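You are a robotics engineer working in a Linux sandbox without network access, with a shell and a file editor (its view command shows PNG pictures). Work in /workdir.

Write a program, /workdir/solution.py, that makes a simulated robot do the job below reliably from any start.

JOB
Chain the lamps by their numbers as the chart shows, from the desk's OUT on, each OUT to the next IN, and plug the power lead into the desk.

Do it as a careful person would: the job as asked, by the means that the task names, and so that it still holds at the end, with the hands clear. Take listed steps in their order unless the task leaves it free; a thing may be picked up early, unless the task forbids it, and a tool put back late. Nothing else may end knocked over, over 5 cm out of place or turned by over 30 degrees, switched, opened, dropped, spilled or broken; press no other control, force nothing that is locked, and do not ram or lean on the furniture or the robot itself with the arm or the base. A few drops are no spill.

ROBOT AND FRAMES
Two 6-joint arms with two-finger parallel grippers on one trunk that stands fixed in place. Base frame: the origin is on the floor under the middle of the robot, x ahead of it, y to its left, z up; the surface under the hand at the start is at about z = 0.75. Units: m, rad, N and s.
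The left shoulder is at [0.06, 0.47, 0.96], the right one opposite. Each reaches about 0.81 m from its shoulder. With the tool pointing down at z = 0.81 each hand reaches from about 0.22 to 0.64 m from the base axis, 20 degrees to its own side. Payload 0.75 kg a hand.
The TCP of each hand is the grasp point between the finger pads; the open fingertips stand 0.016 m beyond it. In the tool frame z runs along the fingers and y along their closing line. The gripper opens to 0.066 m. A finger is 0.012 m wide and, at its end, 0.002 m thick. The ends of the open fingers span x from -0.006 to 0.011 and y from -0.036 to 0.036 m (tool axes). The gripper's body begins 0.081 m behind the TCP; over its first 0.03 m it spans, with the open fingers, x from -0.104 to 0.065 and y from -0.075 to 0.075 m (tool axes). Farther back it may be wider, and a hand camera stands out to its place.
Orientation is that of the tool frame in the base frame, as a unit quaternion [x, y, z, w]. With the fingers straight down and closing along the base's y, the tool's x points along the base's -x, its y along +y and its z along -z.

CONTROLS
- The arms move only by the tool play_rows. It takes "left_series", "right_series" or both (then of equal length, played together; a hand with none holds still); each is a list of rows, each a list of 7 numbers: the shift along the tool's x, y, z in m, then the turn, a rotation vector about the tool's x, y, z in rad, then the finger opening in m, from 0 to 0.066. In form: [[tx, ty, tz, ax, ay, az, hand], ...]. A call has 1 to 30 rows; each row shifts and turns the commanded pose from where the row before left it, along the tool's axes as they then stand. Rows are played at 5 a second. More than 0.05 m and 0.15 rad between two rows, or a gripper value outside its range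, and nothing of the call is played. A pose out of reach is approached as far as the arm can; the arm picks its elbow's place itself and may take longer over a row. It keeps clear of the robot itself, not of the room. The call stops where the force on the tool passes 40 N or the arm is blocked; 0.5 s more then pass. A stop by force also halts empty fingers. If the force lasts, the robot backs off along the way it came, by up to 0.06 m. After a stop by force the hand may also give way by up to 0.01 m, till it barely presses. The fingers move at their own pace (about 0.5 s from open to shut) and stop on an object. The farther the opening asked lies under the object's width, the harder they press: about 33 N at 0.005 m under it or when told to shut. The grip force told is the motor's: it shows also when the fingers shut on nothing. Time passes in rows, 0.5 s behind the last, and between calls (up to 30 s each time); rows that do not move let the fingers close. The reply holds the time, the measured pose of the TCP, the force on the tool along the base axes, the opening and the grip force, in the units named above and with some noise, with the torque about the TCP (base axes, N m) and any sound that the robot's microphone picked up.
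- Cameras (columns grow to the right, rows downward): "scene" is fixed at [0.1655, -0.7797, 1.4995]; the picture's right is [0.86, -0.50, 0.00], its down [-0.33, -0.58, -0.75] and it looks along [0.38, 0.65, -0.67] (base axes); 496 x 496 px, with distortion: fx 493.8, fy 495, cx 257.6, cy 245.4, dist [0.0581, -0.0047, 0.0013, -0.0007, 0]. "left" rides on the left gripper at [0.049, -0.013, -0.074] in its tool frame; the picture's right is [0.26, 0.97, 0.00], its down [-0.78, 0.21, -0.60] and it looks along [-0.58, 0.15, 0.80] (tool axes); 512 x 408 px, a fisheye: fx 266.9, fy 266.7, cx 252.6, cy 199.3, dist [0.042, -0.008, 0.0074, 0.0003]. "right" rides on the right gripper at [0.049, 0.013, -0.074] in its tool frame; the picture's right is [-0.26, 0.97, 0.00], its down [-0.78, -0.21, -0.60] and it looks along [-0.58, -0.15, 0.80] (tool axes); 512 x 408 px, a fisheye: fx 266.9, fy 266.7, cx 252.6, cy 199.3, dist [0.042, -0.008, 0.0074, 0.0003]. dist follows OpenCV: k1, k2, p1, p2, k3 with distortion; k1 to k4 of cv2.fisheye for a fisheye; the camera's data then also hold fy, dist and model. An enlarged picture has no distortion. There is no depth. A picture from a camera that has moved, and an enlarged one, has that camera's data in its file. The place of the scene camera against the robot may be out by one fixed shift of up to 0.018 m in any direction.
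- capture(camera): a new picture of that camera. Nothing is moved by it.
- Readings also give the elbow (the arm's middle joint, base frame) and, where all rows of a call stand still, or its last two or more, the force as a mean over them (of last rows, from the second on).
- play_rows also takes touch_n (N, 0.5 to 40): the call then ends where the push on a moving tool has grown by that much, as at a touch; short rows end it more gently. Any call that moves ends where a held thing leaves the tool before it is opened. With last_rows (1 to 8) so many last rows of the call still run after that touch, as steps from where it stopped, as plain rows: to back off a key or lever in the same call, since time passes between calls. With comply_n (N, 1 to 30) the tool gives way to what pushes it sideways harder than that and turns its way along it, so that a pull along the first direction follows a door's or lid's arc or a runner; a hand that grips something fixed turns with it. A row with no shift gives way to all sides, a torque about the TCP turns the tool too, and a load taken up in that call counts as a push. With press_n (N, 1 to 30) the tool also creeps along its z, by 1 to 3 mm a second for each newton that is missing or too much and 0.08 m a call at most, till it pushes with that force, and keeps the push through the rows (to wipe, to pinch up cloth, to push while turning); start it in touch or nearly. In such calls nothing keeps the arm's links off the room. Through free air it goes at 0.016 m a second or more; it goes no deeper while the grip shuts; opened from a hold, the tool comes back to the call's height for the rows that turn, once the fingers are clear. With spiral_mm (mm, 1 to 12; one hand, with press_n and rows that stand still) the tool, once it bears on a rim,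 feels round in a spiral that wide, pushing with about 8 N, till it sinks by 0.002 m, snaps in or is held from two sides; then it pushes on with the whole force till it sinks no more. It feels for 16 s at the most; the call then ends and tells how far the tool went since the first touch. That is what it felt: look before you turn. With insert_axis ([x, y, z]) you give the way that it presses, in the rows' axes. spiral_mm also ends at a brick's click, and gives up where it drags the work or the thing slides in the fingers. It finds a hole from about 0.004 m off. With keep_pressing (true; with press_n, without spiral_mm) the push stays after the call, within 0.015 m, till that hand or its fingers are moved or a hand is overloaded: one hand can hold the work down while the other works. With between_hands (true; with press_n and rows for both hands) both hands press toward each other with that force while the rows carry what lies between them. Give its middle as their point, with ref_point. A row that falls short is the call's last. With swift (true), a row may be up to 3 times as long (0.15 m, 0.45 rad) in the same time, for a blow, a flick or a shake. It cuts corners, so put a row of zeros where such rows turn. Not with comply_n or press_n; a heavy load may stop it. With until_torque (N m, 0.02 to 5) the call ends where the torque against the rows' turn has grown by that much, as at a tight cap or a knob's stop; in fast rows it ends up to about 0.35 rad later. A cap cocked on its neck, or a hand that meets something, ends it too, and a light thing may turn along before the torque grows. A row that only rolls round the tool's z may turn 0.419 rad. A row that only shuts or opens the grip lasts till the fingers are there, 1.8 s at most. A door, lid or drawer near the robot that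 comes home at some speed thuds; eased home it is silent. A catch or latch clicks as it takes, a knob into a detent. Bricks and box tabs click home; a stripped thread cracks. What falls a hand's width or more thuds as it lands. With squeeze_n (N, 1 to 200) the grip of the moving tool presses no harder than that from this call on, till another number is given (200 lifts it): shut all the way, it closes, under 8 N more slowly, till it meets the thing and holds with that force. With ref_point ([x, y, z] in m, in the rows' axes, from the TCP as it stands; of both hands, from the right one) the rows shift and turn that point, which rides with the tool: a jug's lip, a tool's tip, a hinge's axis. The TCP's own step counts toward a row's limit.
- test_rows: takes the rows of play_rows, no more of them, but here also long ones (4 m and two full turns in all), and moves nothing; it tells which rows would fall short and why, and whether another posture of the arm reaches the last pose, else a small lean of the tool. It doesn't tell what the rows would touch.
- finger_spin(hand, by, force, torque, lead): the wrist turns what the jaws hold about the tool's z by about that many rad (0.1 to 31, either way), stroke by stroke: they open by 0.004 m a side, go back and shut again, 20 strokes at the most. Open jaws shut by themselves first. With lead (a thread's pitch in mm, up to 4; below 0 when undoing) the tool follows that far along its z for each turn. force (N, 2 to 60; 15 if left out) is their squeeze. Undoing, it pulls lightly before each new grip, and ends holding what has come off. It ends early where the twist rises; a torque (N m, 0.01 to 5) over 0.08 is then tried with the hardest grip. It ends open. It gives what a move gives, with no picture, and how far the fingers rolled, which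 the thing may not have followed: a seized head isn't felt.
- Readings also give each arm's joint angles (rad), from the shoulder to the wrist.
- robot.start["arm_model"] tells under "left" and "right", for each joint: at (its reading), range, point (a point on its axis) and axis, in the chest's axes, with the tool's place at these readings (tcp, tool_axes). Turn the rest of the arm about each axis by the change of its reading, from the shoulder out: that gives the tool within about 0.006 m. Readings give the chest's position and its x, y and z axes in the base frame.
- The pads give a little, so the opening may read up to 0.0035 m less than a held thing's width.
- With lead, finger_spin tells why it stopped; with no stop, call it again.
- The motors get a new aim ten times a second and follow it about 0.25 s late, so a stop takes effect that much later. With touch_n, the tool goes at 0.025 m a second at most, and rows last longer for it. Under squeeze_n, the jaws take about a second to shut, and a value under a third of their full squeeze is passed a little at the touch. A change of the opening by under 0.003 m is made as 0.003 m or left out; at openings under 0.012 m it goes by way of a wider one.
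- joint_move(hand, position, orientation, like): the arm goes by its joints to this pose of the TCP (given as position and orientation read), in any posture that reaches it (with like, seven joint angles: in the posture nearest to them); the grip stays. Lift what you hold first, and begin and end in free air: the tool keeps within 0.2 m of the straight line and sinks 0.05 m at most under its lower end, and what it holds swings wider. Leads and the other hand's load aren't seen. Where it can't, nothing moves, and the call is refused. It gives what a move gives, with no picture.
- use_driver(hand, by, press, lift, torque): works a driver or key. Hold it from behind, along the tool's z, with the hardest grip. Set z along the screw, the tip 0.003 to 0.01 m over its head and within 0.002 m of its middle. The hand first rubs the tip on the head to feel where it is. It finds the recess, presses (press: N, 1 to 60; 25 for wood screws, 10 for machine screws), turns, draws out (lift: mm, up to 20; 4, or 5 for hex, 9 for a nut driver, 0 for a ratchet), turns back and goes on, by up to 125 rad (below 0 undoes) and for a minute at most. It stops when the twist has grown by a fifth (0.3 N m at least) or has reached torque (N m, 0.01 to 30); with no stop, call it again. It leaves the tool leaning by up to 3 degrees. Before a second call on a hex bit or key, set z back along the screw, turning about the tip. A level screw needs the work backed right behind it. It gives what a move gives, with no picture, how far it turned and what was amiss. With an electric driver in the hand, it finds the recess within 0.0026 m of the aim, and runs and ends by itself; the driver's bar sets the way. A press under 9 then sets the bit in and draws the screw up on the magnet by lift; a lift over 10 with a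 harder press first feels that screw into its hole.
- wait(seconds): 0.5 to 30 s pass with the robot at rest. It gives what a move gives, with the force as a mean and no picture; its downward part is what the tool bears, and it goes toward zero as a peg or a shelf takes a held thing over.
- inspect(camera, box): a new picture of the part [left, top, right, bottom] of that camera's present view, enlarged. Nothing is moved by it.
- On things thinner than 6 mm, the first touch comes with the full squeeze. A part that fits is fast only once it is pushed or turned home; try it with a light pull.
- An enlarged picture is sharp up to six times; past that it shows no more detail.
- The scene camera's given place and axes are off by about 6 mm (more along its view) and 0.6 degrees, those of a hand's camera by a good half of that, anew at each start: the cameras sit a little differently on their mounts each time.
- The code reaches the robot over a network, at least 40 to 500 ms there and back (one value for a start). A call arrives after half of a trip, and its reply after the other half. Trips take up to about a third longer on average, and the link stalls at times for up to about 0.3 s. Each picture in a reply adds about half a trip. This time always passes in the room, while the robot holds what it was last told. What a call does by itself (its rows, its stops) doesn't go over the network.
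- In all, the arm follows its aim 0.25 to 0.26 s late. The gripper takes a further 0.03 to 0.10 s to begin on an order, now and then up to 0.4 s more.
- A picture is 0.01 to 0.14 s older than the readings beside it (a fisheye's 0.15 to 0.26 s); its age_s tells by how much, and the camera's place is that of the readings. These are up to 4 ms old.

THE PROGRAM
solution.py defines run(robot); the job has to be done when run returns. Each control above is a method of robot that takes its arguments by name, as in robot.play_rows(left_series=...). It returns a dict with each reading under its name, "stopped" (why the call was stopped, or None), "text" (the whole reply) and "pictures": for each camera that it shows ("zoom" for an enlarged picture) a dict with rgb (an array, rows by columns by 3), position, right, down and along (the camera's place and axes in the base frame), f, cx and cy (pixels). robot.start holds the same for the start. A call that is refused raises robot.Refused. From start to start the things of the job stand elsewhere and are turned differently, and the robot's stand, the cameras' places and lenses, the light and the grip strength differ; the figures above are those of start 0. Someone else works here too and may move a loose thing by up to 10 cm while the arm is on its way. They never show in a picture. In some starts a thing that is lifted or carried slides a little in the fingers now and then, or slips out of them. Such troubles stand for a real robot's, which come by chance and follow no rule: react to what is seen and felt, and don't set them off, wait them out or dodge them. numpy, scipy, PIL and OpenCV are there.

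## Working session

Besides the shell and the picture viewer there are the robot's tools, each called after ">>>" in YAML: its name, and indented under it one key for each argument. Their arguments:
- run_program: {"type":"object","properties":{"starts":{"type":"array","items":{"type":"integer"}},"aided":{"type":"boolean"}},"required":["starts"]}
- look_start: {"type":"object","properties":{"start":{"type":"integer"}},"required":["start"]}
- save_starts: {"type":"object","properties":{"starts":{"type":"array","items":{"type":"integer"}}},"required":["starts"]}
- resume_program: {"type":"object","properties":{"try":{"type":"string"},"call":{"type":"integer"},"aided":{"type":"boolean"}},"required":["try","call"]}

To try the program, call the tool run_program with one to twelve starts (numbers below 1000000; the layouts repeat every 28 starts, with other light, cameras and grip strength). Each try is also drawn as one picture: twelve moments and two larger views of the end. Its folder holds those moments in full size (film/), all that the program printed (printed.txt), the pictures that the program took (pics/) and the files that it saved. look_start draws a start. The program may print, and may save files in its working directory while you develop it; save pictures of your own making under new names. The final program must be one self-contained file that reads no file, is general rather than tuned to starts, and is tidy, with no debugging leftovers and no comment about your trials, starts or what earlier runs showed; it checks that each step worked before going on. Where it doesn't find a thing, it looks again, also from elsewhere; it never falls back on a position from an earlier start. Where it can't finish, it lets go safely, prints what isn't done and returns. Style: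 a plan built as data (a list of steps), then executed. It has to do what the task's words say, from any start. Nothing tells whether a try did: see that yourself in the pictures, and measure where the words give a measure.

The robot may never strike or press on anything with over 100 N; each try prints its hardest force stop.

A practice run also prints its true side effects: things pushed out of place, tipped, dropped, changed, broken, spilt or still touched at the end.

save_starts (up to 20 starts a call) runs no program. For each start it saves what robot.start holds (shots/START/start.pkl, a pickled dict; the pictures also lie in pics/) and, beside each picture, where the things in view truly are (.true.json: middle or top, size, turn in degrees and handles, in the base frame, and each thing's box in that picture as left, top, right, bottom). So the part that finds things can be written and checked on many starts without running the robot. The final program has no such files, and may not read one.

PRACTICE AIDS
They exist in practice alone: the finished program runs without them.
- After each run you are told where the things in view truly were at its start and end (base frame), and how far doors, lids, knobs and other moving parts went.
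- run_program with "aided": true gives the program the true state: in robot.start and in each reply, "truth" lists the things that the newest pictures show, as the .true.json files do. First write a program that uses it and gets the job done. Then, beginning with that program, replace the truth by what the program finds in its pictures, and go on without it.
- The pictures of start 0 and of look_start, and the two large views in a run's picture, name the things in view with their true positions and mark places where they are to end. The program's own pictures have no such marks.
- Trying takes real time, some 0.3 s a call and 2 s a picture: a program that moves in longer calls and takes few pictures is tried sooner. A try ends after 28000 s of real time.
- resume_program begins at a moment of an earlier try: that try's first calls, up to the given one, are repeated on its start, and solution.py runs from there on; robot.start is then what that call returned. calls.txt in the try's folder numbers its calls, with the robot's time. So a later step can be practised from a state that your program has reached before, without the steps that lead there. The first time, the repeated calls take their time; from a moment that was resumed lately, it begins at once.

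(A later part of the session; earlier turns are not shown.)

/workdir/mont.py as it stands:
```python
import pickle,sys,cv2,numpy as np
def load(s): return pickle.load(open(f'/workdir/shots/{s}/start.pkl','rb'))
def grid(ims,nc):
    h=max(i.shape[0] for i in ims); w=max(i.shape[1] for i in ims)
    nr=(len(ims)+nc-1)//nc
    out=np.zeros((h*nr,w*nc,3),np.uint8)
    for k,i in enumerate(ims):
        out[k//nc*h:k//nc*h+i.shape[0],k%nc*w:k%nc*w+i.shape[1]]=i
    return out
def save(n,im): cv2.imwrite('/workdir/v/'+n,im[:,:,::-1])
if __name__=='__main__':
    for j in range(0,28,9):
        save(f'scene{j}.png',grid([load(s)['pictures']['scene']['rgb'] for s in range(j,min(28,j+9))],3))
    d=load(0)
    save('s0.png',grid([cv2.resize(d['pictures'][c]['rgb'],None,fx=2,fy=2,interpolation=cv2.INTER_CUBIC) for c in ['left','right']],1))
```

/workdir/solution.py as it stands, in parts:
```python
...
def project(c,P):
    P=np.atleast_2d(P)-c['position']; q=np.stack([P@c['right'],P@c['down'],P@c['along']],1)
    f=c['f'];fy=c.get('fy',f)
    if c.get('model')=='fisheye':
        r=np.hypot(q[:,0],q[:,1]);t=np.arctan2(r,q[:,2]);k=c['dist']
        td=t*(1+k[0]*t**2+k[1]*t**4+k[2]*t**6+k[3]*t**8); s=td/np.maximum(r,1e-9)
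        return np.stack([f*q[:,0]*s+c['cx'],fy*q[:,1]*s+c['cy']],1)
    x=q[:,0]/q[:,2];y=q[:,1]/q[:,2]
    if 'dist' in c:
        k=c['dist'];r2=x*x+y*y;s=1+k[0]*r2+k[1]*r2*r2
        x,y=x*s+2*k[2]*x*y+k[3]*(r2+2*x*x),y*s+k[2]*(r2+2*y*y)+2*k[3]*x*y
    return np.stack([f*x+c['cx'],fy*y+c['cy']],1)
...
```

View /workdir/v/a.png

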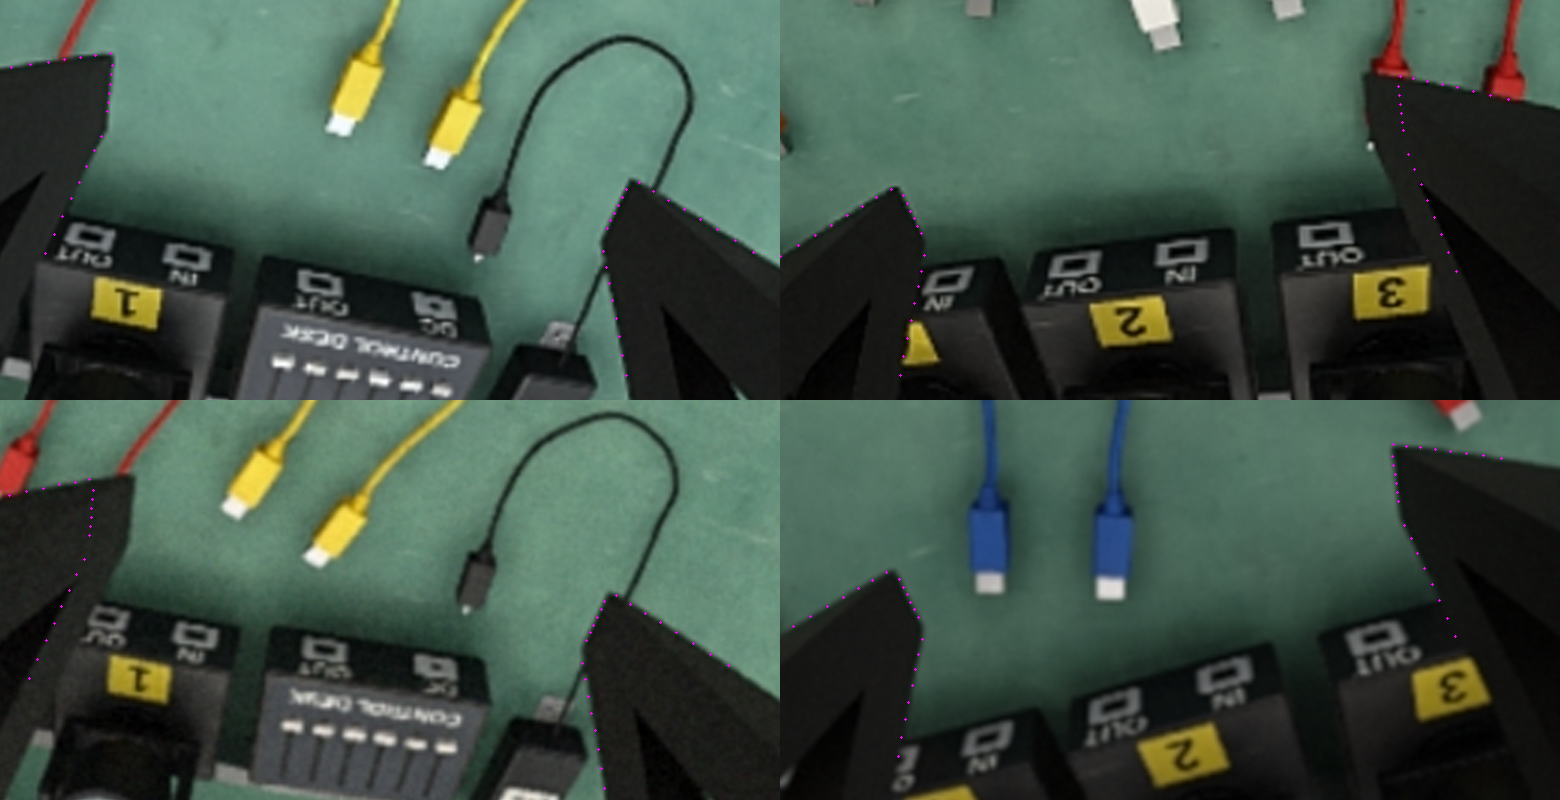

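```bash
mkdir -p /workdir/src; cd /workdir; cat > src/a_base.py <<'E'
"""Chain the lamps from the desk's OUT by their numbers, then plug in the power lead.

Everything is found with the hand cameras. Lamps, plugs and fingertips are located by
fitting their known outlines to edges in the pictures. The lamps also serve as the gauge
on which each arm learns how far its true pose lies from its readings.
"""
from dataclasses import dataclass, field
from itertools import product

import cv2
import numpy as np
from scipy.ndimage import gaussian_filter1d, map_coordinates
from scipy.optimize import linear_sum_assignment
from scipy.spatial.transform import Rotation

MM = 0.001
DEG = np.pi / 180
X, Y, Z = np.eye(3)
BENCH = 0.75
WIDE_OPEN = 66 * MM


class Failure(Exception):
    """A step didn't work; the message says why."""


# ---------------------------------------------------------------- geometry

def turn(vector):
    return cv2.Rodrigues(np.asarray(vector, float))[0]


def frame(position=(0, 0, 0), rotation=np.eye(3)):
    pose = np.eye(4)
    pose[:3, :3], pose[:3, 3] = rotation, position
    return pose


def motion(six):
    """The pose of a shift and a rotation vector."""
    return frame(six[:3], turn(six[3:]))


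def inverse(pose):
    return frame(-pose[:3, :3].T @ pose[:3, 3], pose[:3, :3].T)


def between(first, second):
    """Shift and rotation vector from one pose to another, in the axes of the first."""
    pose = inverse(first) @ second
    return np.r_[pose[:3, 3], Rotation.from_matrix(pose[:3, :3]).as_rotvec()]


def place(pose, points):
    return np.asarray(points) @ pose[:3, :3].T + pose[:3, 3]


def shifted(pose, shift):
    return frame(pose[:3, 3] + shift, pose[:3, :3])


def level(position, yaw=0.0):
    return frame(position, turn(Z * yaw))


def heading(pose):
    return np.arctan2(pose[1, 0], pose[0, 0])


def pointing(position, tilt, yaw=0.0):
    """A tool pose with the fingers down, leaning ahead by tilt, turned about z by yaw."""
    return frame(position, turn(Z * yaw) @ turn(-Y * tilt) @ np.diag([-1.0, 1.0, -1.0]))


def unit_vector(vector):
    return vector / np.linalg.norm(vector, axis=-1, keepdims=True)


def corners(low, high):
    return np.array(list(product(*zip(low, high))))


# ---------------------------------------------------------------- pictures

def sample(image, pixels):
    """Interpolated values of a one-channel image at pixels given as column, row."""
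    return map_coordinates(image, [pixels[..., 1], pixels[..., 0]], order=1, mode="nearest")


class View:
    """A picture with the pose of its camera and of the tool that carries it."""

    def __init__(self, picture):
        self.rgb = np.asarray(picture["rgb"], np.float32)
        self.grey = self.rgb.mean(axis=2)
        self.size = np.array(self.grey.shape[::-1])
        self.focal = np.array([picture["f"], picture.get("fy", picture["f"])])
        self.centre = np.array([picture["cx"], picture["cy"]])
        self.fisheye = np.array(picture["dist"]) if picture.get("model") == "fisheye" else None
        axes = np.column_stack([picture[name] for name in ("right", "down", "along")])
        self.pose = frame(picture["position"], Rotation.from_matrix(axes).as_matrix())
        self.joints = self.tool = self.blocked = None

    @property
    def eye(self):
        return self.pose[:3, 3]

    def project(self, points):
        local = place(inverse(self.pose), points)
        across, depth = local[..., :2], local[..., 2:]
        if self.fisheye is None:
            return across / np.maximum(depth, MM) * self.focal + self.centre
        radius = np.maximum(np.linalg.norm(across, axis=-1, keepdims=True), 1e-9)
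        angle = np.arctan2(radius, depth)
        bent = angle * np.polyval(np.r_[self.fisheye[::-1], 1], angle ** 2)
        return across / radius * bent * self.focal + self.centre

    def on_level(self, pixels, height):
        """Where the rays through these pixels meet a level plane."""
        across = (np.asarray(pixels, float) - self.centre) / self.focal
        if self.fisheye is not None:
            across = cv2.fisheye.undistortPoints(across[None], np.eye(3), self.fisheye)[0]
        rays = np.c_[across, np.ones(len(across))] @ self.pose[:3, :3].T
        return self.eye + rays * ((height - self.eye[2]) / np.minimum(rays[:, 2:], -1e-3))

    def shows(self, pixels, border=4):
        """Which pixels lie in the picture and not behind a finger."""
        inside = np.all((pixels > border) & (pixels < self.size - 1 - border), axis=-1)
        return inside & (sample(self.blocked, pixels) == 0)

    def outline(self, points):
        """Mask of the convex body that has these corners."""
        mask = np.zeros(self.grey.shape, np.uint8)
        pixels = np.clip(self.project(points), -4000, 4000)
        cv2.fillConvexPoly(mask, cv2.convexHull(np.round(pixels).astype(np.int32)), 1)
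        return mask


# ---------------------------------------------------------------- fitting outlines to edges
# An outline is an array with one row for each sample: its point, the edge's direction
# there, and the direction in which the picture's value is to fall.

def segment(start, end, falling, count, span=0.75):
    start, end = np.asarray(start, float), np.asarray(end, float)
    shares = 0.5 + np.linspace(-span, span, count)[:, None] / 2
    rest = np.r_[unit_vector(end - start), falling]
    return np.c_[start + (end - start) * shares, np.tile(rest, (count, 1))]


def rectangle(centre, first, second, sign=1, count=5):
    """A rectangle with these half sides, bright inside (sign 1) or dark inside (-1)."""
    sides = ((first, second), (-first, second), (second, first), (-second, first))
    return np.vstack([segment(centre + out - along, centre + out + along,
                              sign * unit_vector(out), count) for out, along in sides])


def edge_normals(view, pose, edges):
    """Pixels of an outline's samples, their normals, and the pixels a millimetre along these."""
    pixels = view.project(place(pose, edges[:, :3]))
    tangent = view.project(place(pose, edges[:, :3] + edges[:, 3:6] * MM)) - pixels
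    falling = view.project(place(pose, edges[:, :3] + edges[:, 6:9] * MM)) - pixels
    normals = unit_vector(np.c_[-tangent[:, 1], tangent[:, 0]] + 1e-12)
    scale = np.sum(normals * falling, axis=1)
    return pixels, normals * np.sign(scale)[:, None], np.abs(scale)


def find_edges(image, pixels, normals, reach, least):
    """The steepest fall of the image along each normal, and whether it is a clear one."""
    extent = np.ceil(reach.max()) + 3
    offsets = np.arange(-extent, extent + 0.1, 0.5)
    profiles = sample(image, pixels[:, None] + normals[:, None] * offsets[:, None])
    fall = -2 * gaussian_filter1d(profiles, 1.6, axis=1, order=1)
    nearness = 1 - 0.3 * (offsets / reach[:, None]) ** 2
    best = np.where(np.abs(offsets) <= reach[:, None], fall * nearness, -1e3).argmax(axis=1)
    before, peak, after = (fall[np.arange(len(best)), best + step] for step in (-1, 0, 1))
    bend = np.minimum(before - 2 * peak + after, -1e-6)
    found = offsets[best] + 0.5 * np.clip(0.5 * (before - after) / bend, -1, 1)
    clear = (peak > least) & (peak >= before - 0.3) & (peak >= after - 0.3)
    return pixels + normals * found[:, None], clear


def best_shift(view, image, pose, edges, shifts, depth=1.5 * MM, enough=50):
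    """The pose, among some shifted ones, whose outline shows most contrast, and that contrast."""
    points = place(pose, edges[:, :3])[None] + shifts[:, None]
    across = edges[:, 6:9] @ pose[:3, :3].T * depth
    high, low = view.project(points - across), view.project(points + across)
    contrast = np.clip(sample(image, high) - sample(image, low), -enough, enough) / enough
    scores = np.mean(contrast * (view.shows(high) & view.shows(low)), axis=1)
    return shifted(pose, shifts[scores.argmax()]), scores.max()


@dataclass
class Fit:
    pose: np.ndarray
    agreeing: np.ndarray    # which samples lie on an edge
    visible: np.ndarray     # which samples the picture could show
    weights: np.ndarray     # the picture alone asks for weights @ between(pose, x) = target
    target: np.ndarray

    @property
    def share(self):
        return self.agreeing.sum() / max(self.visible.sum(), 1)


def fit_outline(view, image, pose, outline, spread, reaches, prior=None, least=4.0):
    """Refine a pose till outline(pose) lies on the image's edges.

    spread gives the standard deviations round the prior pose, along and about its axes;
    reaches gives, round by round, how many millimetres off an edge is looked for.
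    """
    prior = pose if prior is None else prior
    stiffness = np.diag(1 / np.asarray(spread, float))
    for reach in reaches:
        edges = outline(pose)
        pixels, normals, scale = edge_normals(view, pose, edges)
        visible = view.shows(pixels) & (scale > 0.25)
        window = np.clip(scale * reach, 1.5, 40)
        found, clear = find_edges(image, pixels, normals, window, least)
        noise = np.maximum(0.6, 0.2 * scale)
        for _ in range(3):
            points = edges[:, :3]
            pixels = view.project(place(pose, points))
            miss = np.sum((found - pixels) * normals, axis=1)
            slope = np.column_stack([
                np.sum((view.project(place(pose, points + axis * 1e-5)) - pixels) * normals, axis=1)
                for axis in (X, Y, Z)]) / 1e-5
            trust = (visible & clear) / (1 + (miss / (0.4 * window)) ** 2) / noise
            rows = np.c_[slope, np.cross(points, slope)] * trust[:, None]
            change = np.linalg.lstsq(np.vstack([rows, stiffness]),
                                     np.r_[miss * trust, -stiffness @ between(prior, pose)],
                                     rcond=None)[0]
            pose = pose @ motion(change)
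    basis, weights = np.linalg.qr(rows)
    agreeing = visible & clear & (np.abs(miss) < np.maximum(1.0, 0.5 * scale))
    return Fit(pose, agreeing, visible, weights, basis.T @ (miss * trust - rows @ change))

E
cat > src/b_hand.py <<'E'

# ---------------------------------------------------------------- a hand and its arm

MOVING_JOINTS = [0, 1, 3, 4, 5, 6]
FINGER_END = 16 * MM
FINGER_SPAN = (-1.1 * MM, 9.2 * MM)     # along the tool's x, at the finger's end
FINGER_TAPER = (-0.19, 0.23, 0.34)      # growth ahead, behind and outward, up from its end
# How far a joint's aim may lie from the joint before friction lets it move: middle, half width.
SLACK_MIDDLE = np.array([0.0, -8.0, 3.8, -2.0, -3.0, 0.0]) * 1e-3
SLACK_HALF = np.array([2.5, 14.3, 7.3, 2.5, 3.5, 2.0]) * 1e-3


def finger_outline(opening):
    (ahead, behind), (lead, trail, flare) = FINGER_SPAN, FINGER_TAPER
    parts = []
    for side in (1, -1):
        front = np.array([ahead, side * opening / 2, FINGER_END])
        back = np.array([behind, side * opening / 2, FINGER_END])
        parts += [segment(front, back, -Z, 6, 0.6),
                  segment(front, front + np.array([lead, 0, -1]) * 24 * MM, side * Y, 8),
                  segment(back, back + np.array([trail, side * flare, -1]) * 24 * MM, -X, 8)]
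    return np.vstack(parts)


def finger_body(opening, side, length, margin):
    """Corners of a finger's sections from its end up, grown by a margin."""
    (ahead, behind), (lead, trail, flare) = FINGER_SPAN, FINGER_TAPER
    sections = []
    for up in np.linspace(0, length, 6):
        low = (ahead + lead * up - margin, opening / 2 - margin, FINGER_END - up)
        high = (behind + trail * up + margin, opening / 2 + flare * up + margin,
                FINGER_END - up + margin)
        sections.append(corners(low, high) * (1, side, 1))
    return np.vstack(sections)


class Hand:
    """One arm. Its methods take and give true poses, as far as it has learnt them."""

    def __init__(self, robot, name):
        self.robot, self.name = robot, name
        self.side = 1 if name == "left" else -1
        start, model = robot.start, robot.start["arm_model"][name]
        chest = frame(start["chest position"], np.array(start["chest axes"]).T)
        self.rest = np.array(model["at"])[MOVING_JOINTS]
        self.limits = np.array(model["range"])[MOVING_JOINTS].T
        self.pivots = place(chest, np.array(model["point"])[MOVING_JOINTS])
        self.axes = unit_vector(np.array(model["axis"])[MOVING_JOINTS]) @ chest[:3, :3].T
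        axes = Rotation.from_matrix(np.array(model["tool_axes"]).T).as_matrix()
        self.rest_pose = chest @ frame(model["tcp"], axes)
        self.camera_view = View(start["pictures"][name])
        self.given_mount = inverse(self.rest_pose) @ self.camera_view.pose
        self.mount = self.given_mount
        self.errors = np.zeros(15)      # joint offsets, tool offset, shift of the arm's foot
        self.slack = SLACK_MIDDLE.copy()
        self.aim = self.rest_pose
        self.opening = WIDE_OPEN
        self.note(start)

    # -- kinematics

    def chain(self, joints):
        """The tool's pose as the motors tell it, and its Jacobian."""
        pose, axes, pivots = np.eye(4), [], []
        for axis, pivot, angle in zip(self.axes, self.pivots, joints - self.rest):
            axes.append(pose[:3, :3] @ axis)
            pivots.append(place(pose, pivot))
            rotation = turn(axis * angle)
            pose = pose @ frame(pivot - rotation @ pivot, rotation)
        pose = pose @ self.rest_pose
        return pose, np.vstack([np.cross(axes, pose[:3, 3] - pivots).T, np.transpose(axes)])

    def solve(self, pose, joints):
        """Joint angles near the given ones at which the motors tell this pose."""
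        for _ in range(40):
            reached, jacobian = self.chain(joints)
            miss = (between(reached, pose).reshape(2, 3) @ reached[:3, :3].T).ravel()
            if np.abs(miss).max() < 1e-5:
                break
            change = np.linalg.solve(jacobian.T @ jacobian + 1e-5 * np.eye(6), jacobian.T @ miss)
            joints = joints + change / max(1.0, np.abs(change).max() / 0.3)
        return joints

    def true_pose(self, joints, errors=None):
        errors = self.errors if errors is None else errors
        return shifted(self.chain(joints + errors[:6])[0] @ motion(errors[6:12]), errors[12:])

    def true_joints(self, pose, joints):
        bare = shifted(pose, -self.errors[12:]) @ inverse(motion(self.errors[6:12]))
        return self.solve(bare, joints + self.errors[:6]) - self.errors[:6]

    @property
    def pose(self):
        return self.true_pose(self.joints)

    def note(self, reply):
        """Take in the readings of a reply."""
        rotation = Rotation.from_quat(reply[f"{self.name}_orientation"]).as_matrix()
        self.joints = self.solve(frame(reply[f"{self.name}_position"], rotation),
                                 np.array(reply[f"{self.name}_joint angles"])[MOVING_JOINTS])
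        self.gap = reply[f"{self.name}_finger_gap"]
        self.force = np.array(reply[f"{self.name}_contact_force"])
        self.reply = reply

    # -- moving

    def rows_to(self, aims, pace):
        """Rows that lead the aim along straight lines through these poses."""
        rows = []
        for aim in aims:
            whole = between(self.aim, aim)
            count = int(max(1, np.ceil(np.linalg.norm(whole[:3]) / pace),
                            np.ceil(np.linalg.norm(whole[3:]) / 0.12)))
            rows += [[*(turn(-whole[3:] * index / count) @ whole[:3] / count),
                      *(whole[3:] / count), self.opening] for index in range(count)]
            self.aim = aim
        return rows

    def play(self, rows, **options):
        """Play rows; tells why they were stopped, or None."""
        for first in range(0, len(rows), 30):
            series = [[float(value) for value in row] for row in rows[first:first + 30]]
            self.note(self.robot.play_rows(**{f"{self.name}_series": series}, **options))
            if self.reply["stopped"]:
                self.aim = self.chain(self.joints)[0]
                return self.reply["stopped"]
        return None

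    def lead(self, goal, start):
        """Joint aims that bring the joints from start to goal against their friction."""
        return goal + self.slack + SLACK_HALF * np.tanh((goal - start) / 1.2e-3)

    def move(self, *poses, pace=0.03):
        """Go through the poses along straight lines."""
        aims, joints, last = [], self.joints, self.pose
        for pose in poses:
            whole = between(last, pose)
            for share in np.linspace(0.2, 1, 5):
                before, joints = joints, self.true_joints(last @ motion(whole * share), joints)
            aims.append(self.chain(self.lead(joints, before))[0])
            last = pose
        stopped = self.play(self.rows_to(aims, pace))
        if stopped:
            raise Failure(f"the {self.name} arm was stopped: {stopped}")

    def settle(self, pose, tolerance, point=(0, 0, 0), tries=6):
        """Correct the pose in small steps till a point of the tool is within the tolerance."""
        for _ in range(tries):
            miss = place(pose, point) - place(self.pose, point)
            askew = np.linalg.norm(between(self.pose, pose)[3:])
            if np.all(np.abs(miss) < tolerance) and askew < DEG:
                return True
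            start, goal = self.joints, self.true_joints(pose, self.joints)
            self.play(self.rows_to([self.chain(self.lead(goal, start))[0]], 0.01))
            self.slack += 0.4 * np.clip(goal - self.joints, -0.015, 0.015)
        return False

    def grip(self, opening, rows=1):
        self.opening = opening
        self.play([[0, 0, 0, 0, 0, 0, opening]] * rows)

    # -- seeing

    def look(self, point=None, half=110):
        """A whole picture, or an enlarged one of the part round a point."""
        if point is None:
            view = View(self.robot.capture(camera=self.name)["pictures"][self.name])
        else:
            self.camera_view.pose = self.pose @ self.mount
            middle = np.clip(self.camera_view.project(point), half, self.camera_view.size - half)
            box = [int(value) for value in (*(middle - half), *(middle + half))]
            view = View(self.robot.inspect(camera=self.name, box=box)["pictures"]["zoom"])
        self.joints = view.joints = self.solve(view.pose @ inverse(self.given_mount), self.joints)
        self.locate(view)
        view.blocked = np.zeros(view.grey.shape, np.uint8)
        for side in (1, -1):
            body = finger_body(self.gap, side, 70 * MM, 0.7 * MM)
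            view.blocked |= view.outline(place(view.tool, body))
        return view

    def locate(self, view):
        view.tool = self.true_pose(view.joints)
        view.pose = view.tool @ self.mount

    def find_fingers(self):
        """Measure where the camera truly sits against the fingers; tells whether it worked."""
        view = self.look(place(self.pose, (4 * MM, 0, 8 * MM)), half=135)
        view.blocked[:] = 0
        image, edges = 1.5 * np.minimum(view.rgb.max(axis=2), 110), finger_outline(self.gap)
        edges[:, 6:9] *= 1
        shifts = np.array(list(product(np.arange(-8, 8.1, 1.0), repeat=3))) * MM
        rough = best_shift(view, image, view.tool, edges, shifts, depth=MM)[0]
        fit = fit_outline(view, image, rough, lambda _: edges, [3 * MM] * 3 + [0.2 * DEG] * 3,
                          (1.5, 1, 0.6), prior=view.tool)
        if fit.share > 0.7:
            self.mount = inverse(fit.pose) @ view.pose
        return fit.share > 0.7

E
cat > src/c_rig.py <<'E'

# ---------------------------------------------------------------- the lamps and the desk
# A unit's frame stands on the bench under the middle of its front, x pointing into it.

LAMP_COUNT = 5
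SOCKET_HEIGHT = 23.6 * MM
LABEL_CENTRE = np.array([19.3 * MM, 0, 50.9 * MM])
LABEL_HALF = (14.05 * MM, 18.05 * MM)
SURVEY_TILT = 35 * DEG


@dataclass(eq=False)
class Socket:
    unit: "Unit" = field(repr=False)
    offset: float
    round: bool = False
    lead: str = None        # colour of the plug that sits in it

    @property
    def centre(self):
        return np.array([0, self.offset, SOCKET_HEIGHT])

    @property
    def pose(self):
        return self.unit.pose @ frame(self.centre)

    def outline(self, count=5):
        plate = rectangle(self.centre, Y * 13.05 * MM, Z * 10 * MM, count=count)
        if not self.round:
            return np.vstack([plate, rectangle(self.centre, Y * 6.5 * MM, Z * 4.5 * MM, -1, count)])
        angles = np.linspace(0, 2 * np.pi, 3 * count, endpoint=False)[:, None]
        out = Y * np.cos(angles) + Z * np.sin(angles)
        return np.vstack([plate, np.c_[self.centre + out * 3.25 * MM, np.cross(X, out), -out]])


class Unit:
    """A lamp or the desk."""

    def __init__(self, pose, is_desk=False, dc_side=1):
        self.pose, self.is_desk = pose, is_desk
        half = 35 * MM if is_desk else 28 * MM
        self.sockets = [Socket(self, side * half, is_desk and side == dc_side) for side in (1, -1)]
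        self.digit_scores = np.zeros(LAMP_COUNT)
        self.lettering = np.zeros(2)

    def outline(self, _=None):
        parts = [socket.outline() for socket in self.sockets if not socket.lead]
        if not self.is_desk:
            parts.append(rectangle(LABEL_CENTRE, X * LABEL_HALF[0], Y * LABEL_HALF[1]))
        return np.vstack(parts) if parts else self.sockets[0].outline()


def label_places(view):
    """Middles of the yellow number labels: yellow patches with print on them, amid black."""
    red, green, blue = view.rgb.transpose(2, 0, 1)
    yellow = (red > 60) & (green > 0.65 * red) & (green < 1.15 * red) & (blue < 0.55 * green)
    places = []
    for contour in cv2.findContours(yellow.astype(np.uint8), cv2.RETR_EXTERNAL,
                                    cv2.CHAIN_APPROX_NONE)[0]:
        hull = cv2.convexHull(contour)
        if cv2.contourArea(hull) < 60 or not view.shows(hull[:, 0].astype(float)).all():
            continue
        points = view.on_level(hull[:, 0], BENCH + LABEL_CENTRE[2])
        middle, sides, _ = cv2.minAreaRect((points[:, :2] / MM).astype(np.float32))
        patch = cv2.fillConvexPoly(np.zeros(yellow.shape, np.uint8), hull, 1)
        rim = cv2.dilate(patch, np.ones((9, 9))) > cv2.dilate(patch, np.ones((5, 5)))
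        amid_black = np.median(view.rgb[rim][:, 1]) < 0.55 * np.median(green[patch > 0])
        if 18 < min(sides) < 42 and 26 < max(sides) < 58 and amid_black:
            places.append(np.r_[np.array(middle) * MM, BENCH + LABEL_CENTRE[2]])
    return places


def label_print(view, pose):
    """The print on a lamp's label, upright, 12 by 9 cells, with mean 0 and length 1."""
    down, right = np.meshgrid(np.linspace(12, -12, 48), np.linspace(9, -9, 36), indexing="ij")
    pixels = view.project(place(pose, LABEL_CENTRE + np.dstack([down, right, 0 * down]) * MM))
    if not view.shows(pixels).all():
        return None
    ink = -cv2.resize(sample(view.rgb[..., 0], pixels), (9, 12), interpolation=cv2.INTER_AREA)
    return unit_vector((ink - ink.mean()).ravel())


class Rig:
    """The row of lamps with the desk, and the calibration of both arms against it."""

    ERROR_SPREAD = np.r_[[1.5 * DEG] * 3, [3 * DEG] * 3, [3 * MM] * 3, [0.7 * DEG] * 3, [3 * MM] * 3]
    PICTURE_SPREAD = np.r_[[0.5 * MM] * 3, [0.15 * DEG] * 3]

    def __init__(self, hands):
        self.hands = hands
        self.units = []
        self.sightings = []

    @property
    def front(self):
        """The x of the row's foremost face."""
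        return min(unit.pose[0, 3] for unit in self.units)

    def record(self, hand, view, fits):
        """Keep what a picture told of some units, and adjust the whole to it."""
        seen = [(unit, inverse(view.pose) @ fit.pose, fit.weights / 2, fit.target / 2)
                for unit, fit in fits]
        self.sightings.append((hand, view.joints, seen))
        self.adjust()
        hand.locate(view)

    def adjust(self):
        """Least squares over the arms' errors and the units' places, by all sightings."""
        size = 15 * len(self.hands) + 3 * len(self.units)
        for _ in range(3):
            normal, pull = np.eye(size) * 1e-3, np.zeros(size)
            for index, hand in enumerate(self.hands):
                own = np.arange(15) + 15 * index
                normal[own, own] += self.ERROR_SPREAD ** -2
                pull[own] -= hand.errors * self.ERROR_SPREAD ** -2
            for sighting in self.sightings:
                rows, wanted = self.equations(*sighting, size)
                normal += rows.T @ rows
                pull += rows.T @ wanted
            change = np.linalg.solve(normal, pull)
            for index, hand in enumerate(self.hands):
                hand.errors = hand.errors + change[15 * index:15 * index + 15]
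            for unit, (x, y, yaw) in zip(self.units, change[15 * len(self.hands):].reshape(-1, 3)):
                unit.pose = unit.pose @ motion(np.array([x, y, 0, 0, 0, yaw]))

    def equations(self, hand, joints, seen, size):
        """Whitened rows that one picture adds to the adjustment."""
        tool = hand.true_pose(joints)
        effect = np.column_stack([between(tool, hand.true_pose(joints, hand.errors + change))
                                  for change in np.eye(15) * 1e-5]) / 1e-5
        rows, loose, wanted = np.zeros((6 * len(seen), size)), [], []
        for index, (unit, measured, weights, target) in enumerate(seen):
            local = inverse(unit.pose) @ tool
            rotation, origin = local[:3, :3], local[:3, 3]
            carried = -weights @ np.block([[rotation, np.cross(origin, rotation.T).T],
                                           [np.zeros((3, 3)), rotation]])
            own = 15 * self.hands.index(hand)
            its = 15 * len(self.hands) + 3 * self.units.index(unit)
            rows[6 * index:6 * index + 6, own:own + 15] = carried @ effect
            rows[6 * index:6 * index + 6, its:its + 3] = weights[:, [0, 1, 5]]
            loose.append(carried * self.PICTURE_SPREAD)
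            wanted.append(target - weights @ between(tool @ hand.mount @ measured, unit.pose))
        loose = np.vstack(loose)
        whiten = np.linalg.inv(np.linalg.cholesky(np.eye(len(loose)) + loose @ loose.T))
        return whiten @ rows, whiten @ np.concatenate(wanted)

    def sight_lamps(self, hand, view):
        """Find the lamps of a near picture by their labels; gives how many it showed."""
        fits = []
        for centre in label_places(view):
            if np.linalg.norm(centre - view.eye) > 0.27:
                continue
            lamp, pose = Unit(None), level(centre - LABEL_CENTRE)
            edges, spread = lamp.outline(), [20 * MM] * 3 + [4 * DEG] * 3
            label = edges[-20:]
            pose = fit_outline(view, view.rgb[..., 0], pose, lambda _: label, spread, (5, 3, 2)).pose
            shifts = np.array(list(product([0], *[np.arange(-6, 6.1)] * 2))) * MM
            rough = best_shift(view, view.grey, pose, edges[:-20], shifts)[0]
            rough = fit_outline(view, view.grey, rough, lambda _: edges[:-20], spread, (2, 1.5)).pose
            fit = fit_outline(view, view.grey, rough, lamp.outline, spread, (3, 2, 1.5, 1, 1),
                              prior=level(pose[:3, 3]))
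            if fit.share < 0.8 or fit.visible.mean() < 0.8:
                continue
            known = [unit for unit in self.units
                     if abs(unit.pose[1, 3] - fit.pose[1, 3]) < 55 * MM and not unit.is_desk]
            if known:
                lamp = known[0]
            else:
                lamp.pose = level((*fit.pose[:2, 3], BENCH))
                self.units.append(lamp)
            fits.append((lamp, fit))
            self.read(view, lamp, fit.pose)
        if fits:
            self.record(hand, view, fits)
        return len(fits)

    @staticmethod
    def read(view, lamp, pose):
        """Add up the evidence for a lamp's number and for which socket has the wider word."""
        weight = (0.15 / np.linalg.norm(pose[:3, 3] - view.eye)) ** 2
        printed = label_print(view, pose)
        if printed is not None:
            lamp.digit_scores += weight * (DIGITS @ printed)
        flanks = np.array(list(product([0], np.r_[-15:-9, 10:16], np.arange(14, 22)))) * MM
        for index, socket in enumerate(lamp.sockets):
            pixels = view.project(place(pose, socket.centre + flanks))
            lamp.lettering[index] += weight * sample(view.grey, pixels).mean()

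    def sight_desk(self, hand, view):
        """Look for the desk's pair of sockets beside the lamps; tells whether it is there."""
        lamps_y = np.array([unit.pose[1, 3] for unit in self.units])
        along = np.arange(-0.15, 0.15, 1.5 * MM) + view.eye[1]
        along = along[np.abs(along[:, None] - lamps_y).min(axis=1) > 0.1]
        if not len(along):
            return False
        shifts = np.array(list(product(np.arange(-25, 40, 1.5) * MM, along, [0])))
        found = []
        for dc_side in (1, -1):
            desk = Unit(None, True, dc_side)
            pose, score = best_shift(view, view.grey, level((self.front, 0, BENCH)),
                                     desk.outline()[::2], shifts)
            found.append((score, pose, desk))
        _, pose, desk = max(found, key=lambda entry: entry[0])
        fit = fit_outline(view, view.grey, pose, desk.outline, [4 * MM] * 3 + [1.5 * DEG] * 3,
                          (2, 1.5, 1, 1))
        if fit.share < 0.8 or fit.visible.mean() < 0.8:
            return False
        desk.pose = level((*fit.pose[:2, 3], BENCH))
        self.units.append(desk)
        self.record(hand, view, [(desk, fit)])
        return True

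    def sight_again(self, hand, view):
        """Use the known units that a picture shows clearly to refine the calibration."""
        fits = []
        for unit in self.units:
            edges = unit.outline()
            shown = view.shows(view.project(place(unit.pose, edges[:, :3])))
            if shown.sum() < 35 or np.linalg.norm(unit.pose[:3, 3] - view.eye) > 0.3:
                continue
            shifts = np.array(list(product([0], *[np.arange(-4, 4.1)] * 2))) * MM
            rough = best_shift(view, view.grey, unit.pose, edges, shifts)[0]
            fit = fit_outline(view, view.grey, rough, unit.outline, [3 * MM] * 3 + [DEG] * 3,
                              (2, 1.2, 0.8), prior=unit.pose)
            if fit.share > 0.8 and fit.agreeing.sum() > 30:
                fits.append((unit, fit))
        if fits:
            self.record(hand, view, fits)

E
cat > dev.py <<'E'

# ================= dev helpers
import pickle as _pk, time as _time
np.set_printoptions(suppress=True,linewidth=200,precision=2)
LOG=[]
def keep(tag,**k):
    k={a:(_slim(b) if isinstance(b,View) else b) for a,b in k.items()}
    _pk.dump(dict(tag=tag,**k),open('log.pkl','ab'))
def _slim(v):
    d=dict(v.__dict__); d['rgb']=v.rgb.astype(np.uint8); 
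    return {k:d[k] for k in('rgb','size','focal','centre','fisheye','pose','joints','tool','blocked')}
def mm(v): return np.round(np.asarray(v)*1000,1)
def six(v): return '%6.1f %6.1f %6.1f | %5.1f %5.1f %5.1f'%(*(v[:3]*1000),*(v[3:]/DEG))
def p6(T): return six(between(np.eye(4),T))
E
cat > exp.py <<'E'
DIGITS=np.zeros((5,108))
def run(robot):
    hands=[Hand(robot,n) for n in('left','right')]; rig=Rig(hands)
    for h in hands: h.move(pointing((.30,.40*h.side,1.0),0))
    for h in hands:
        h.move(pointing((.27,.16*h.side,.95),0))
        m0=h.mount; print('fingers',h.find_fingers(),six(between(h.given_mount,h.mount)))
        h.move(pointing((.36,.12*h.side,1.02),30*DEG))
        v=h.look(); keep('far',view=v); L=label_places(v); print(mm(L).tolist())
        x=np.median([l[0] for l in L])-.02
        for y in ([.2,.08,-.04] if h.side>0 else [-.06,-.18,-.30,-.42]):
            h.move(pointing((x-.07,y,.89),SURVEY_TILT)); v=h.look(); t=_time.time(); n=rig.sight_lamps(h,v); keep('near',view=v,units=[u.pose for u in rig.units])
            print(y,n,(h.errors[:6]/DEG).round(1),six(h.errors[6:12]),mm(h.errors[12:]),round(_time.time()-t,2))
        if h.side>0:
            y=max(u.pose[1,3] for u in rig.units)+.13
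            h.move(pointing((rig.front-.07,y,.89),SURVEY_TILT)); v=h.look(); print('desk',rig.sight_desk(h,v)); keep('desk',view=v)
        for y in ([.3,.15,0] if h.side>0 else [-.42,-.27,-.12]):
            h.move(pointing((rig.front-.09,y,.93),-5*DEG)); v=h.look(); rig.sight_again(h,v); keep('over',view=v,truth=None)
            print(y,len(rig.sightings),(h.errors[:6]/DEG).round(1),six(h.errors[6:12]),mm(h.errors[12:]))
        h.move(pointing((.30,.40*h.side,1.0),0))
    for u in rig.units: print(u.is_desk,p6(u.pose),u.lettering,[s.round for s in u.sockets])
    for hand,q,seen in rig.sightings:
        print(hand.name,' ; '.join(six(between(hand.true_pose(q)@hand.mount@m,u.pose)) for u,m,w,t in seen))
E
cat > build.sh <<'E'
cd /workdir; cat src/*.py dev.py ${1:-exp.py} > solution.py; python3 -m pyflakes solution.py 2>/dev/null; python3 -c "import solution"; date
E
sh build.sh
```

```text
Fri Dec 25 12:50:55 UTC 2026
```

>>> run_program:
  starts: [0]

```text
start 0: the program ran to its end; ended at 57 s after 40 calls; force stops 0; side effects: none; picture: runs/009_start0/film.png
truly, at the start (base frame, m): yellow lead middle [0.295, 0.181, 0.753]; yellow plug middle [0.401, 0.199, 0.757], turned -96.0 degrees; yellow plug middle [0.395, 0.143, 0.757], turned -96.0 degrees; red lead middle [0.35, -0.025, 0.753]; red plug middle [0.457, -0.016, 0.757], turned -101.0 degrees; red plug middle [0.447, -0.071, 0.757], turned -101.0 degrees; white lead middle [0.276, -0.152, 0.753]; white plug middle [0.375, -0.113, 0.757], turned -83.0 degrees; white plug middle [0.382, -0.168, 0.757], turned -83.0 degrees; blue lead middle [0.244, -0.232, 0.753]; blue plug middle [0.351, -0.24, 0.757], turned -110.0 degrees; blue plug middle [0.332, -0.293, 0.757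], turned -110.0 degrees; orange lead middle [0.303, -0.431, 0.753]; orange plug middle [0.399, -0.384, 0.757], turned -79.0 degrees; orange plug middle [0.41, -0.439, 0.757], turned -79.0 degrees; power lead middle [0.402, 0.298, 0.755]
truly, at the end (base frame, m): yellow lead middle [0.295, 0.181, 0.753]; yellow plug middle [0.401, 0.199, 0.757], turned -96.0 degrees; yellow plug middle [0.395, 0.143, 0.757], turned -96.0 degrees; red lead middle [0.35, -0.025, 0.753]; red plug middle [0.457, -0.016, 0.757], turned -101.0 degrees; red plug middle [0.447, -0.071, 0.757], turned -101.0 degrees; white lead middle [0.276, -0.152, 0.753]; white plug middle [0.375, -0.113, 0.757], turned -83.0 degrees; white plug middle [0.382, -0.168, 0.757], turned -83.0 degrees; blue lead middle [0.244, -0.232, 0.753]; blue plug middle [0.351, -0.24, 0.757], turned -110.0 degrees; blue plug middle [0.332, -0.293, 0.757], turned -110.0 degrees; orange lead middle [0.303, -0.431, 0.753]; orange plug middle [0.399, -0.384, 0.757], turned -79.0 degrees; orange plug middle [0.41, -0.439, 0.757], turned -79.0 degrees; power lead middle [0.402, 0.298, 0.755]
  2.6  1.9]    0.5   -0.0    0.5 |  -0.2   0.7  -0.1 [-0.  -0.  -0.7] 0.08
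desk True
0.3 4 [ 0.  -0.4  0.1 -1.7  2.6  2.3]    0.6    0.1    0.6 |  -0.2   0.8  -0.1 [ 0.  -0.  -0.9]
0.15 5 [ 0.  -0.4  0.2 -1.9  2.4  2.7]    0.3    0.0    0.2 |  -0.4   0.9  -0.1 [-0.  -0.  -0.5]
0 5 [ 0.  -0.4  0.2 -1.9  2.4  2.7]    0.3    0.0    0.2 |  -0.4   0.9  -0.1 [-0.  -0.  -0.5]
fingers True    2.3    0.2   -8.8 |   0.1   0.0   0.3
[[459.3, -408.5, 800.9], [482.5, -302.6, 800.9], [495.8, -188.1, 800.9], [509.9, -65.4, 800.9], [525.0, 67.1, 800.9]]
-0.06 3 [ 0.9  0.  -0.1 -2.3  1.9 -2.9]   -0.2    0.5   -0.4 |   0.2   0.0  -0.2 [-0.1  0.5  0.4] 0.1
-0.18 2 [ 1.1 -0.  -0.  -2.5  2.1 -2.6]   -0.2    0.4   -0.3 |   0.2   0.2  -0.1 [-0.1  0.4  0.3] 0.09
-0.3 2 [ 1.   0.   0.  -2.7  2.1 -2.5]   -0.2    0.8   -0.4 |   0.1   0.3  -0.1 [-0.1  0.5  0.4] 0.1
-0.42 2 [ 1.   0.1 -0.1 -2.8  2.1 -2.7]   -0.0    0.8   -0.2 |   0.1   0.3  -0.1 [-0.1  0.5  0.1] 0.11
-0.42 9 [ 1.   0.1 -0.1 -2.8  2.1 -2.7]   -0.0    0.8   -0.2 |   0.1   0.3  -0.1 [-0.1  0.5  0.1]
-0.27 9 [ 1.   0.1 -0.1 -2.8  2.1 -2.7]   -0.0    0.8   -0.2 |   0.1   0.3  -0.1 [-0.1  0.5  0.1]
-0.12 9 [ 1.   0.1 -0.1 -2.8  2.1 -2.7]   -0.0    0.8   -0.2 |   0.1   0.3  -0.1 [-0.1  0.5  0.1]
False  495.6   49.7  750.0 |   0.0   0.0   0.1 [25.37 91.52] [False, False]
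False  495.9  -78.2  750.0 |   0.0   0.0   0.1 [25.32 92.33] [False, False]
False  496.2 -206.1  750.0 |   0.0   0.0   0.1 [22.29 78.51] [False, False]
True  495.1  189.7  750.0 |   0.0   0.0   0.2 [0. 0.] [True, False]
False  496.3 -334.0  750.0 |   0.0   0.0  -0.0 [13.42 45.45] [False, False]
False  483.4 -461.7  750.0 |   0.0   0.0   0.5 [ 7.27 26.03] [False, False]
left    0.6   -0.5   -0.5 |   0.0   0.2  -0.1
left   -0.2   -0.1   -0.1 |  -0.0   0.3  -0.1 ;    0.1   -0.4   -0.5 |   0.0   0.2  -0.1
left    0.0    0.4    0.1 |   0.1   0.4   0.1 ;   -0.2    0.3    0.3 |   0.1   0.5   0.1 ;    0.2   -0.1    0.1 |  -0.0   0.4  -0.0
left    0.2   -0.1   -0.5 |   0.2  -0.2   0.3
left   -0.4   -0.1    0.7 |  -0.4   0.1  -0.1 ;   -0.1    0.0    0.0 |  -0.2   0.3  -0.2
right   -0.3    0.2   -0.1 |   0.2   0.1   0.1 ;   -0.2    0.0   -0.1 |  -0.0   0.3  -0.2 ;    0.1    0.3   -0.2 |   0.2  -0.0   0.2
right    0.1   -0.1    0.1 |   0.1   0.1   0.1 ;    0.2   -0.1    0.0 |   0.2   0.1   0.1
right   -0.4    0.2    0.1 |   0.1   0.2   0.0 ;   -0.3    0.0    0.0 |  -0.2   0.1  -0.1
right   -0.1   -0.0    0.2 |  -0.0  -0.1   0.1 ;   -0.2   -0.2   -0.0 |  -0.3   0.2  -0.2
```

```bash
cd /workdir; cat > off.py <<'E'
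import glob,pickle,sys,os
exec(''.join(open(f).read() for f in sorted(glob.glob('/workdir/src/*.py'))))
from mont import grid,save
np.set_printoptions(suppress=True,linewidth=200,precision=2)
def mm(v): return np.round(np.asarray(v)*1000,1)
def six(v): return '%6.1f %6.1f %6.1f | %5.1f %5.1f %5.1f'%(*(v[:3]*1000),*(v[3:]/DEG))
def p6(T): return six(between(np.eye(4),T))
def unview(d):
    v=View.__new__(View); v.__dict__.update(d); v.rgb=v.rgb.astype(np.float32); v.grey=v.rgb.mean(2); return v
def logs(run,tag=None):
    out=[]
    with open(f'/workdir/runs/{run}/log.pkl','rb') as f:
        while True:
            try: e=pickle.load(f)
            except EOFError: break
            if tag is None or e['tag'] in tag.split(','):
                if 'view' in e: e['view']=unview(e['view'])
                out.append(e)
    return out
def show(v,pts=(),k=1,gamma=1,col=(255,0,255)):
    im=(255*(v.rgb/255)**gamma).astype(np.uint8)
    if k!=1: im=cv2.resize(im,None,fx=k,fy=k,interpolation=cv2.INTER_CUBIC)
    if v.blocked is not None:
        for c in cv2.findContours(v.blocked,cv2.RETR_LIST,cv2.CHAIN_APPROX_NONE)[0]: cv2.polylines(im,[(c*k).astype(np.int32)],True,(0,200,255))
    for P in pts:
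        for u in v.project(np.atleast_2d(P)):
            if abs(u).max()<3000: cv2.circle(im,tuple(((u+.5)*k-.5).round().astype(int)),1,col,-1)
    return im
E
python3 -c "
from off import *
O=logs('009_start0','over')
N=logs('009_start0','near'); U=N[-1]['units']
P={}
for e in N:
    for i,u in enumerate(U):
        if i==3 or np.linalg.norm(u[:3,3]-e['view'].eye)>.22: continue
        p=label_print(e['view'],u)
        if p is not None: P.setdefault(i,[]).append(p)
T=np.array([np.mean(P[i],0) for i in (0,2,1,4,5)])
for r in range(12): print('  '.join(''.join('#' if v>.05 else '+' if v>-.01 else '.' for v in t.reshape(12,9)[r]) for t in T))
print((T@T.T).round(2))
save('a.png',grid([show(e['view']) for e in O],3))
"
```

```text
Traceback (most recent call last):
  File "<string>", line 11, in <module>
    T=np.array([np.mean(P[i],0) for i in (0,2,1,4,5)])
                        ~^^^
KeyError: 0
```

View /workdir/v/a.png

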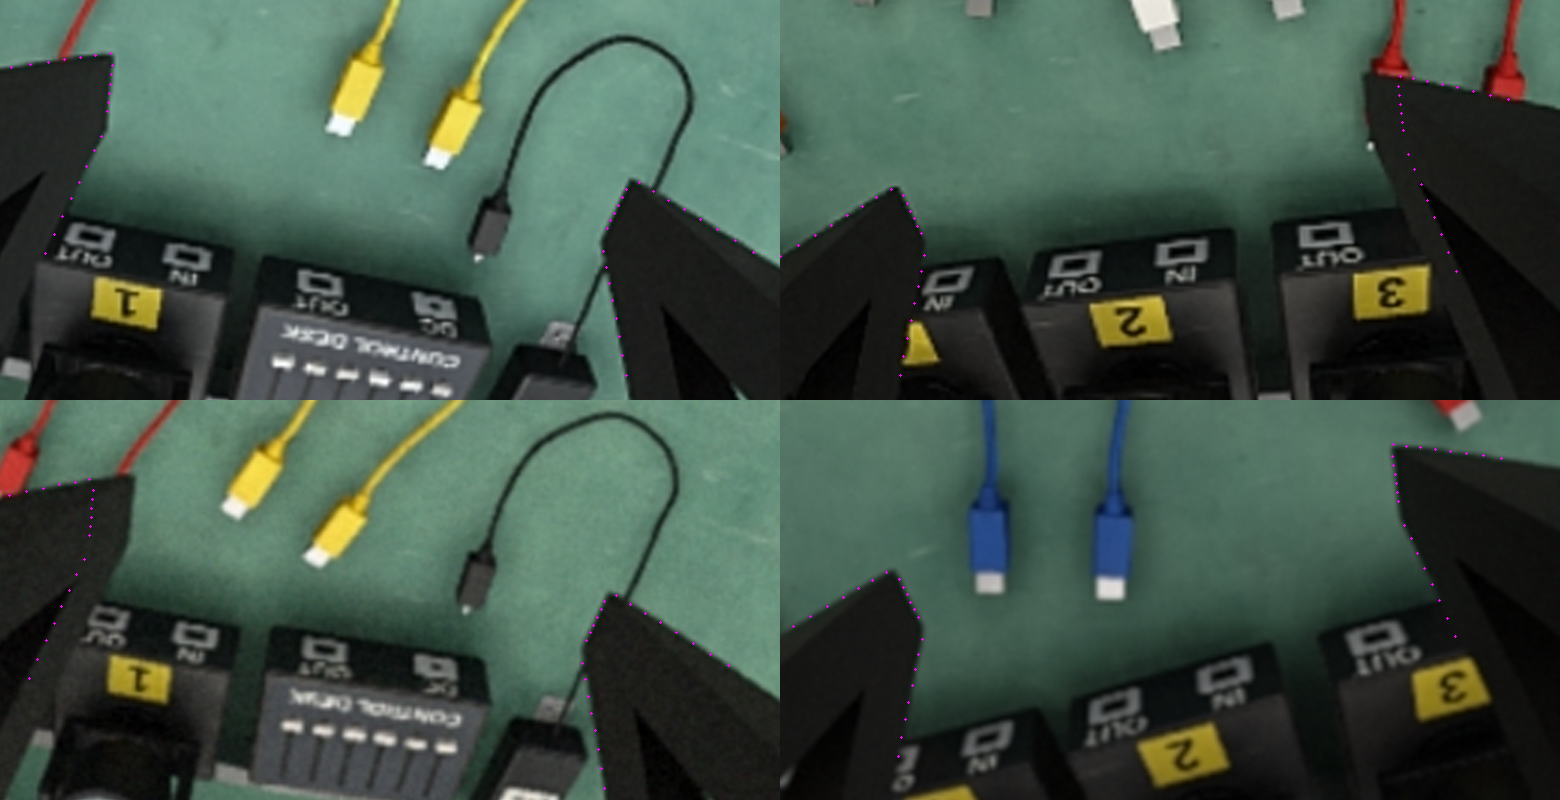

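```bash
cd /workdir; python3 -c "
from off import *
O=logs('009_start0','over')
N=logs('009_start0','near'); U=N[-1]['units']
save('a.png',grid([show(e['view'],[place(u,Unit(None).outline()[:,:3]) for u in U]) for e in O[1:4]+N[1:2]+N[4:6]],3))
"
```

```text
(no output)
```

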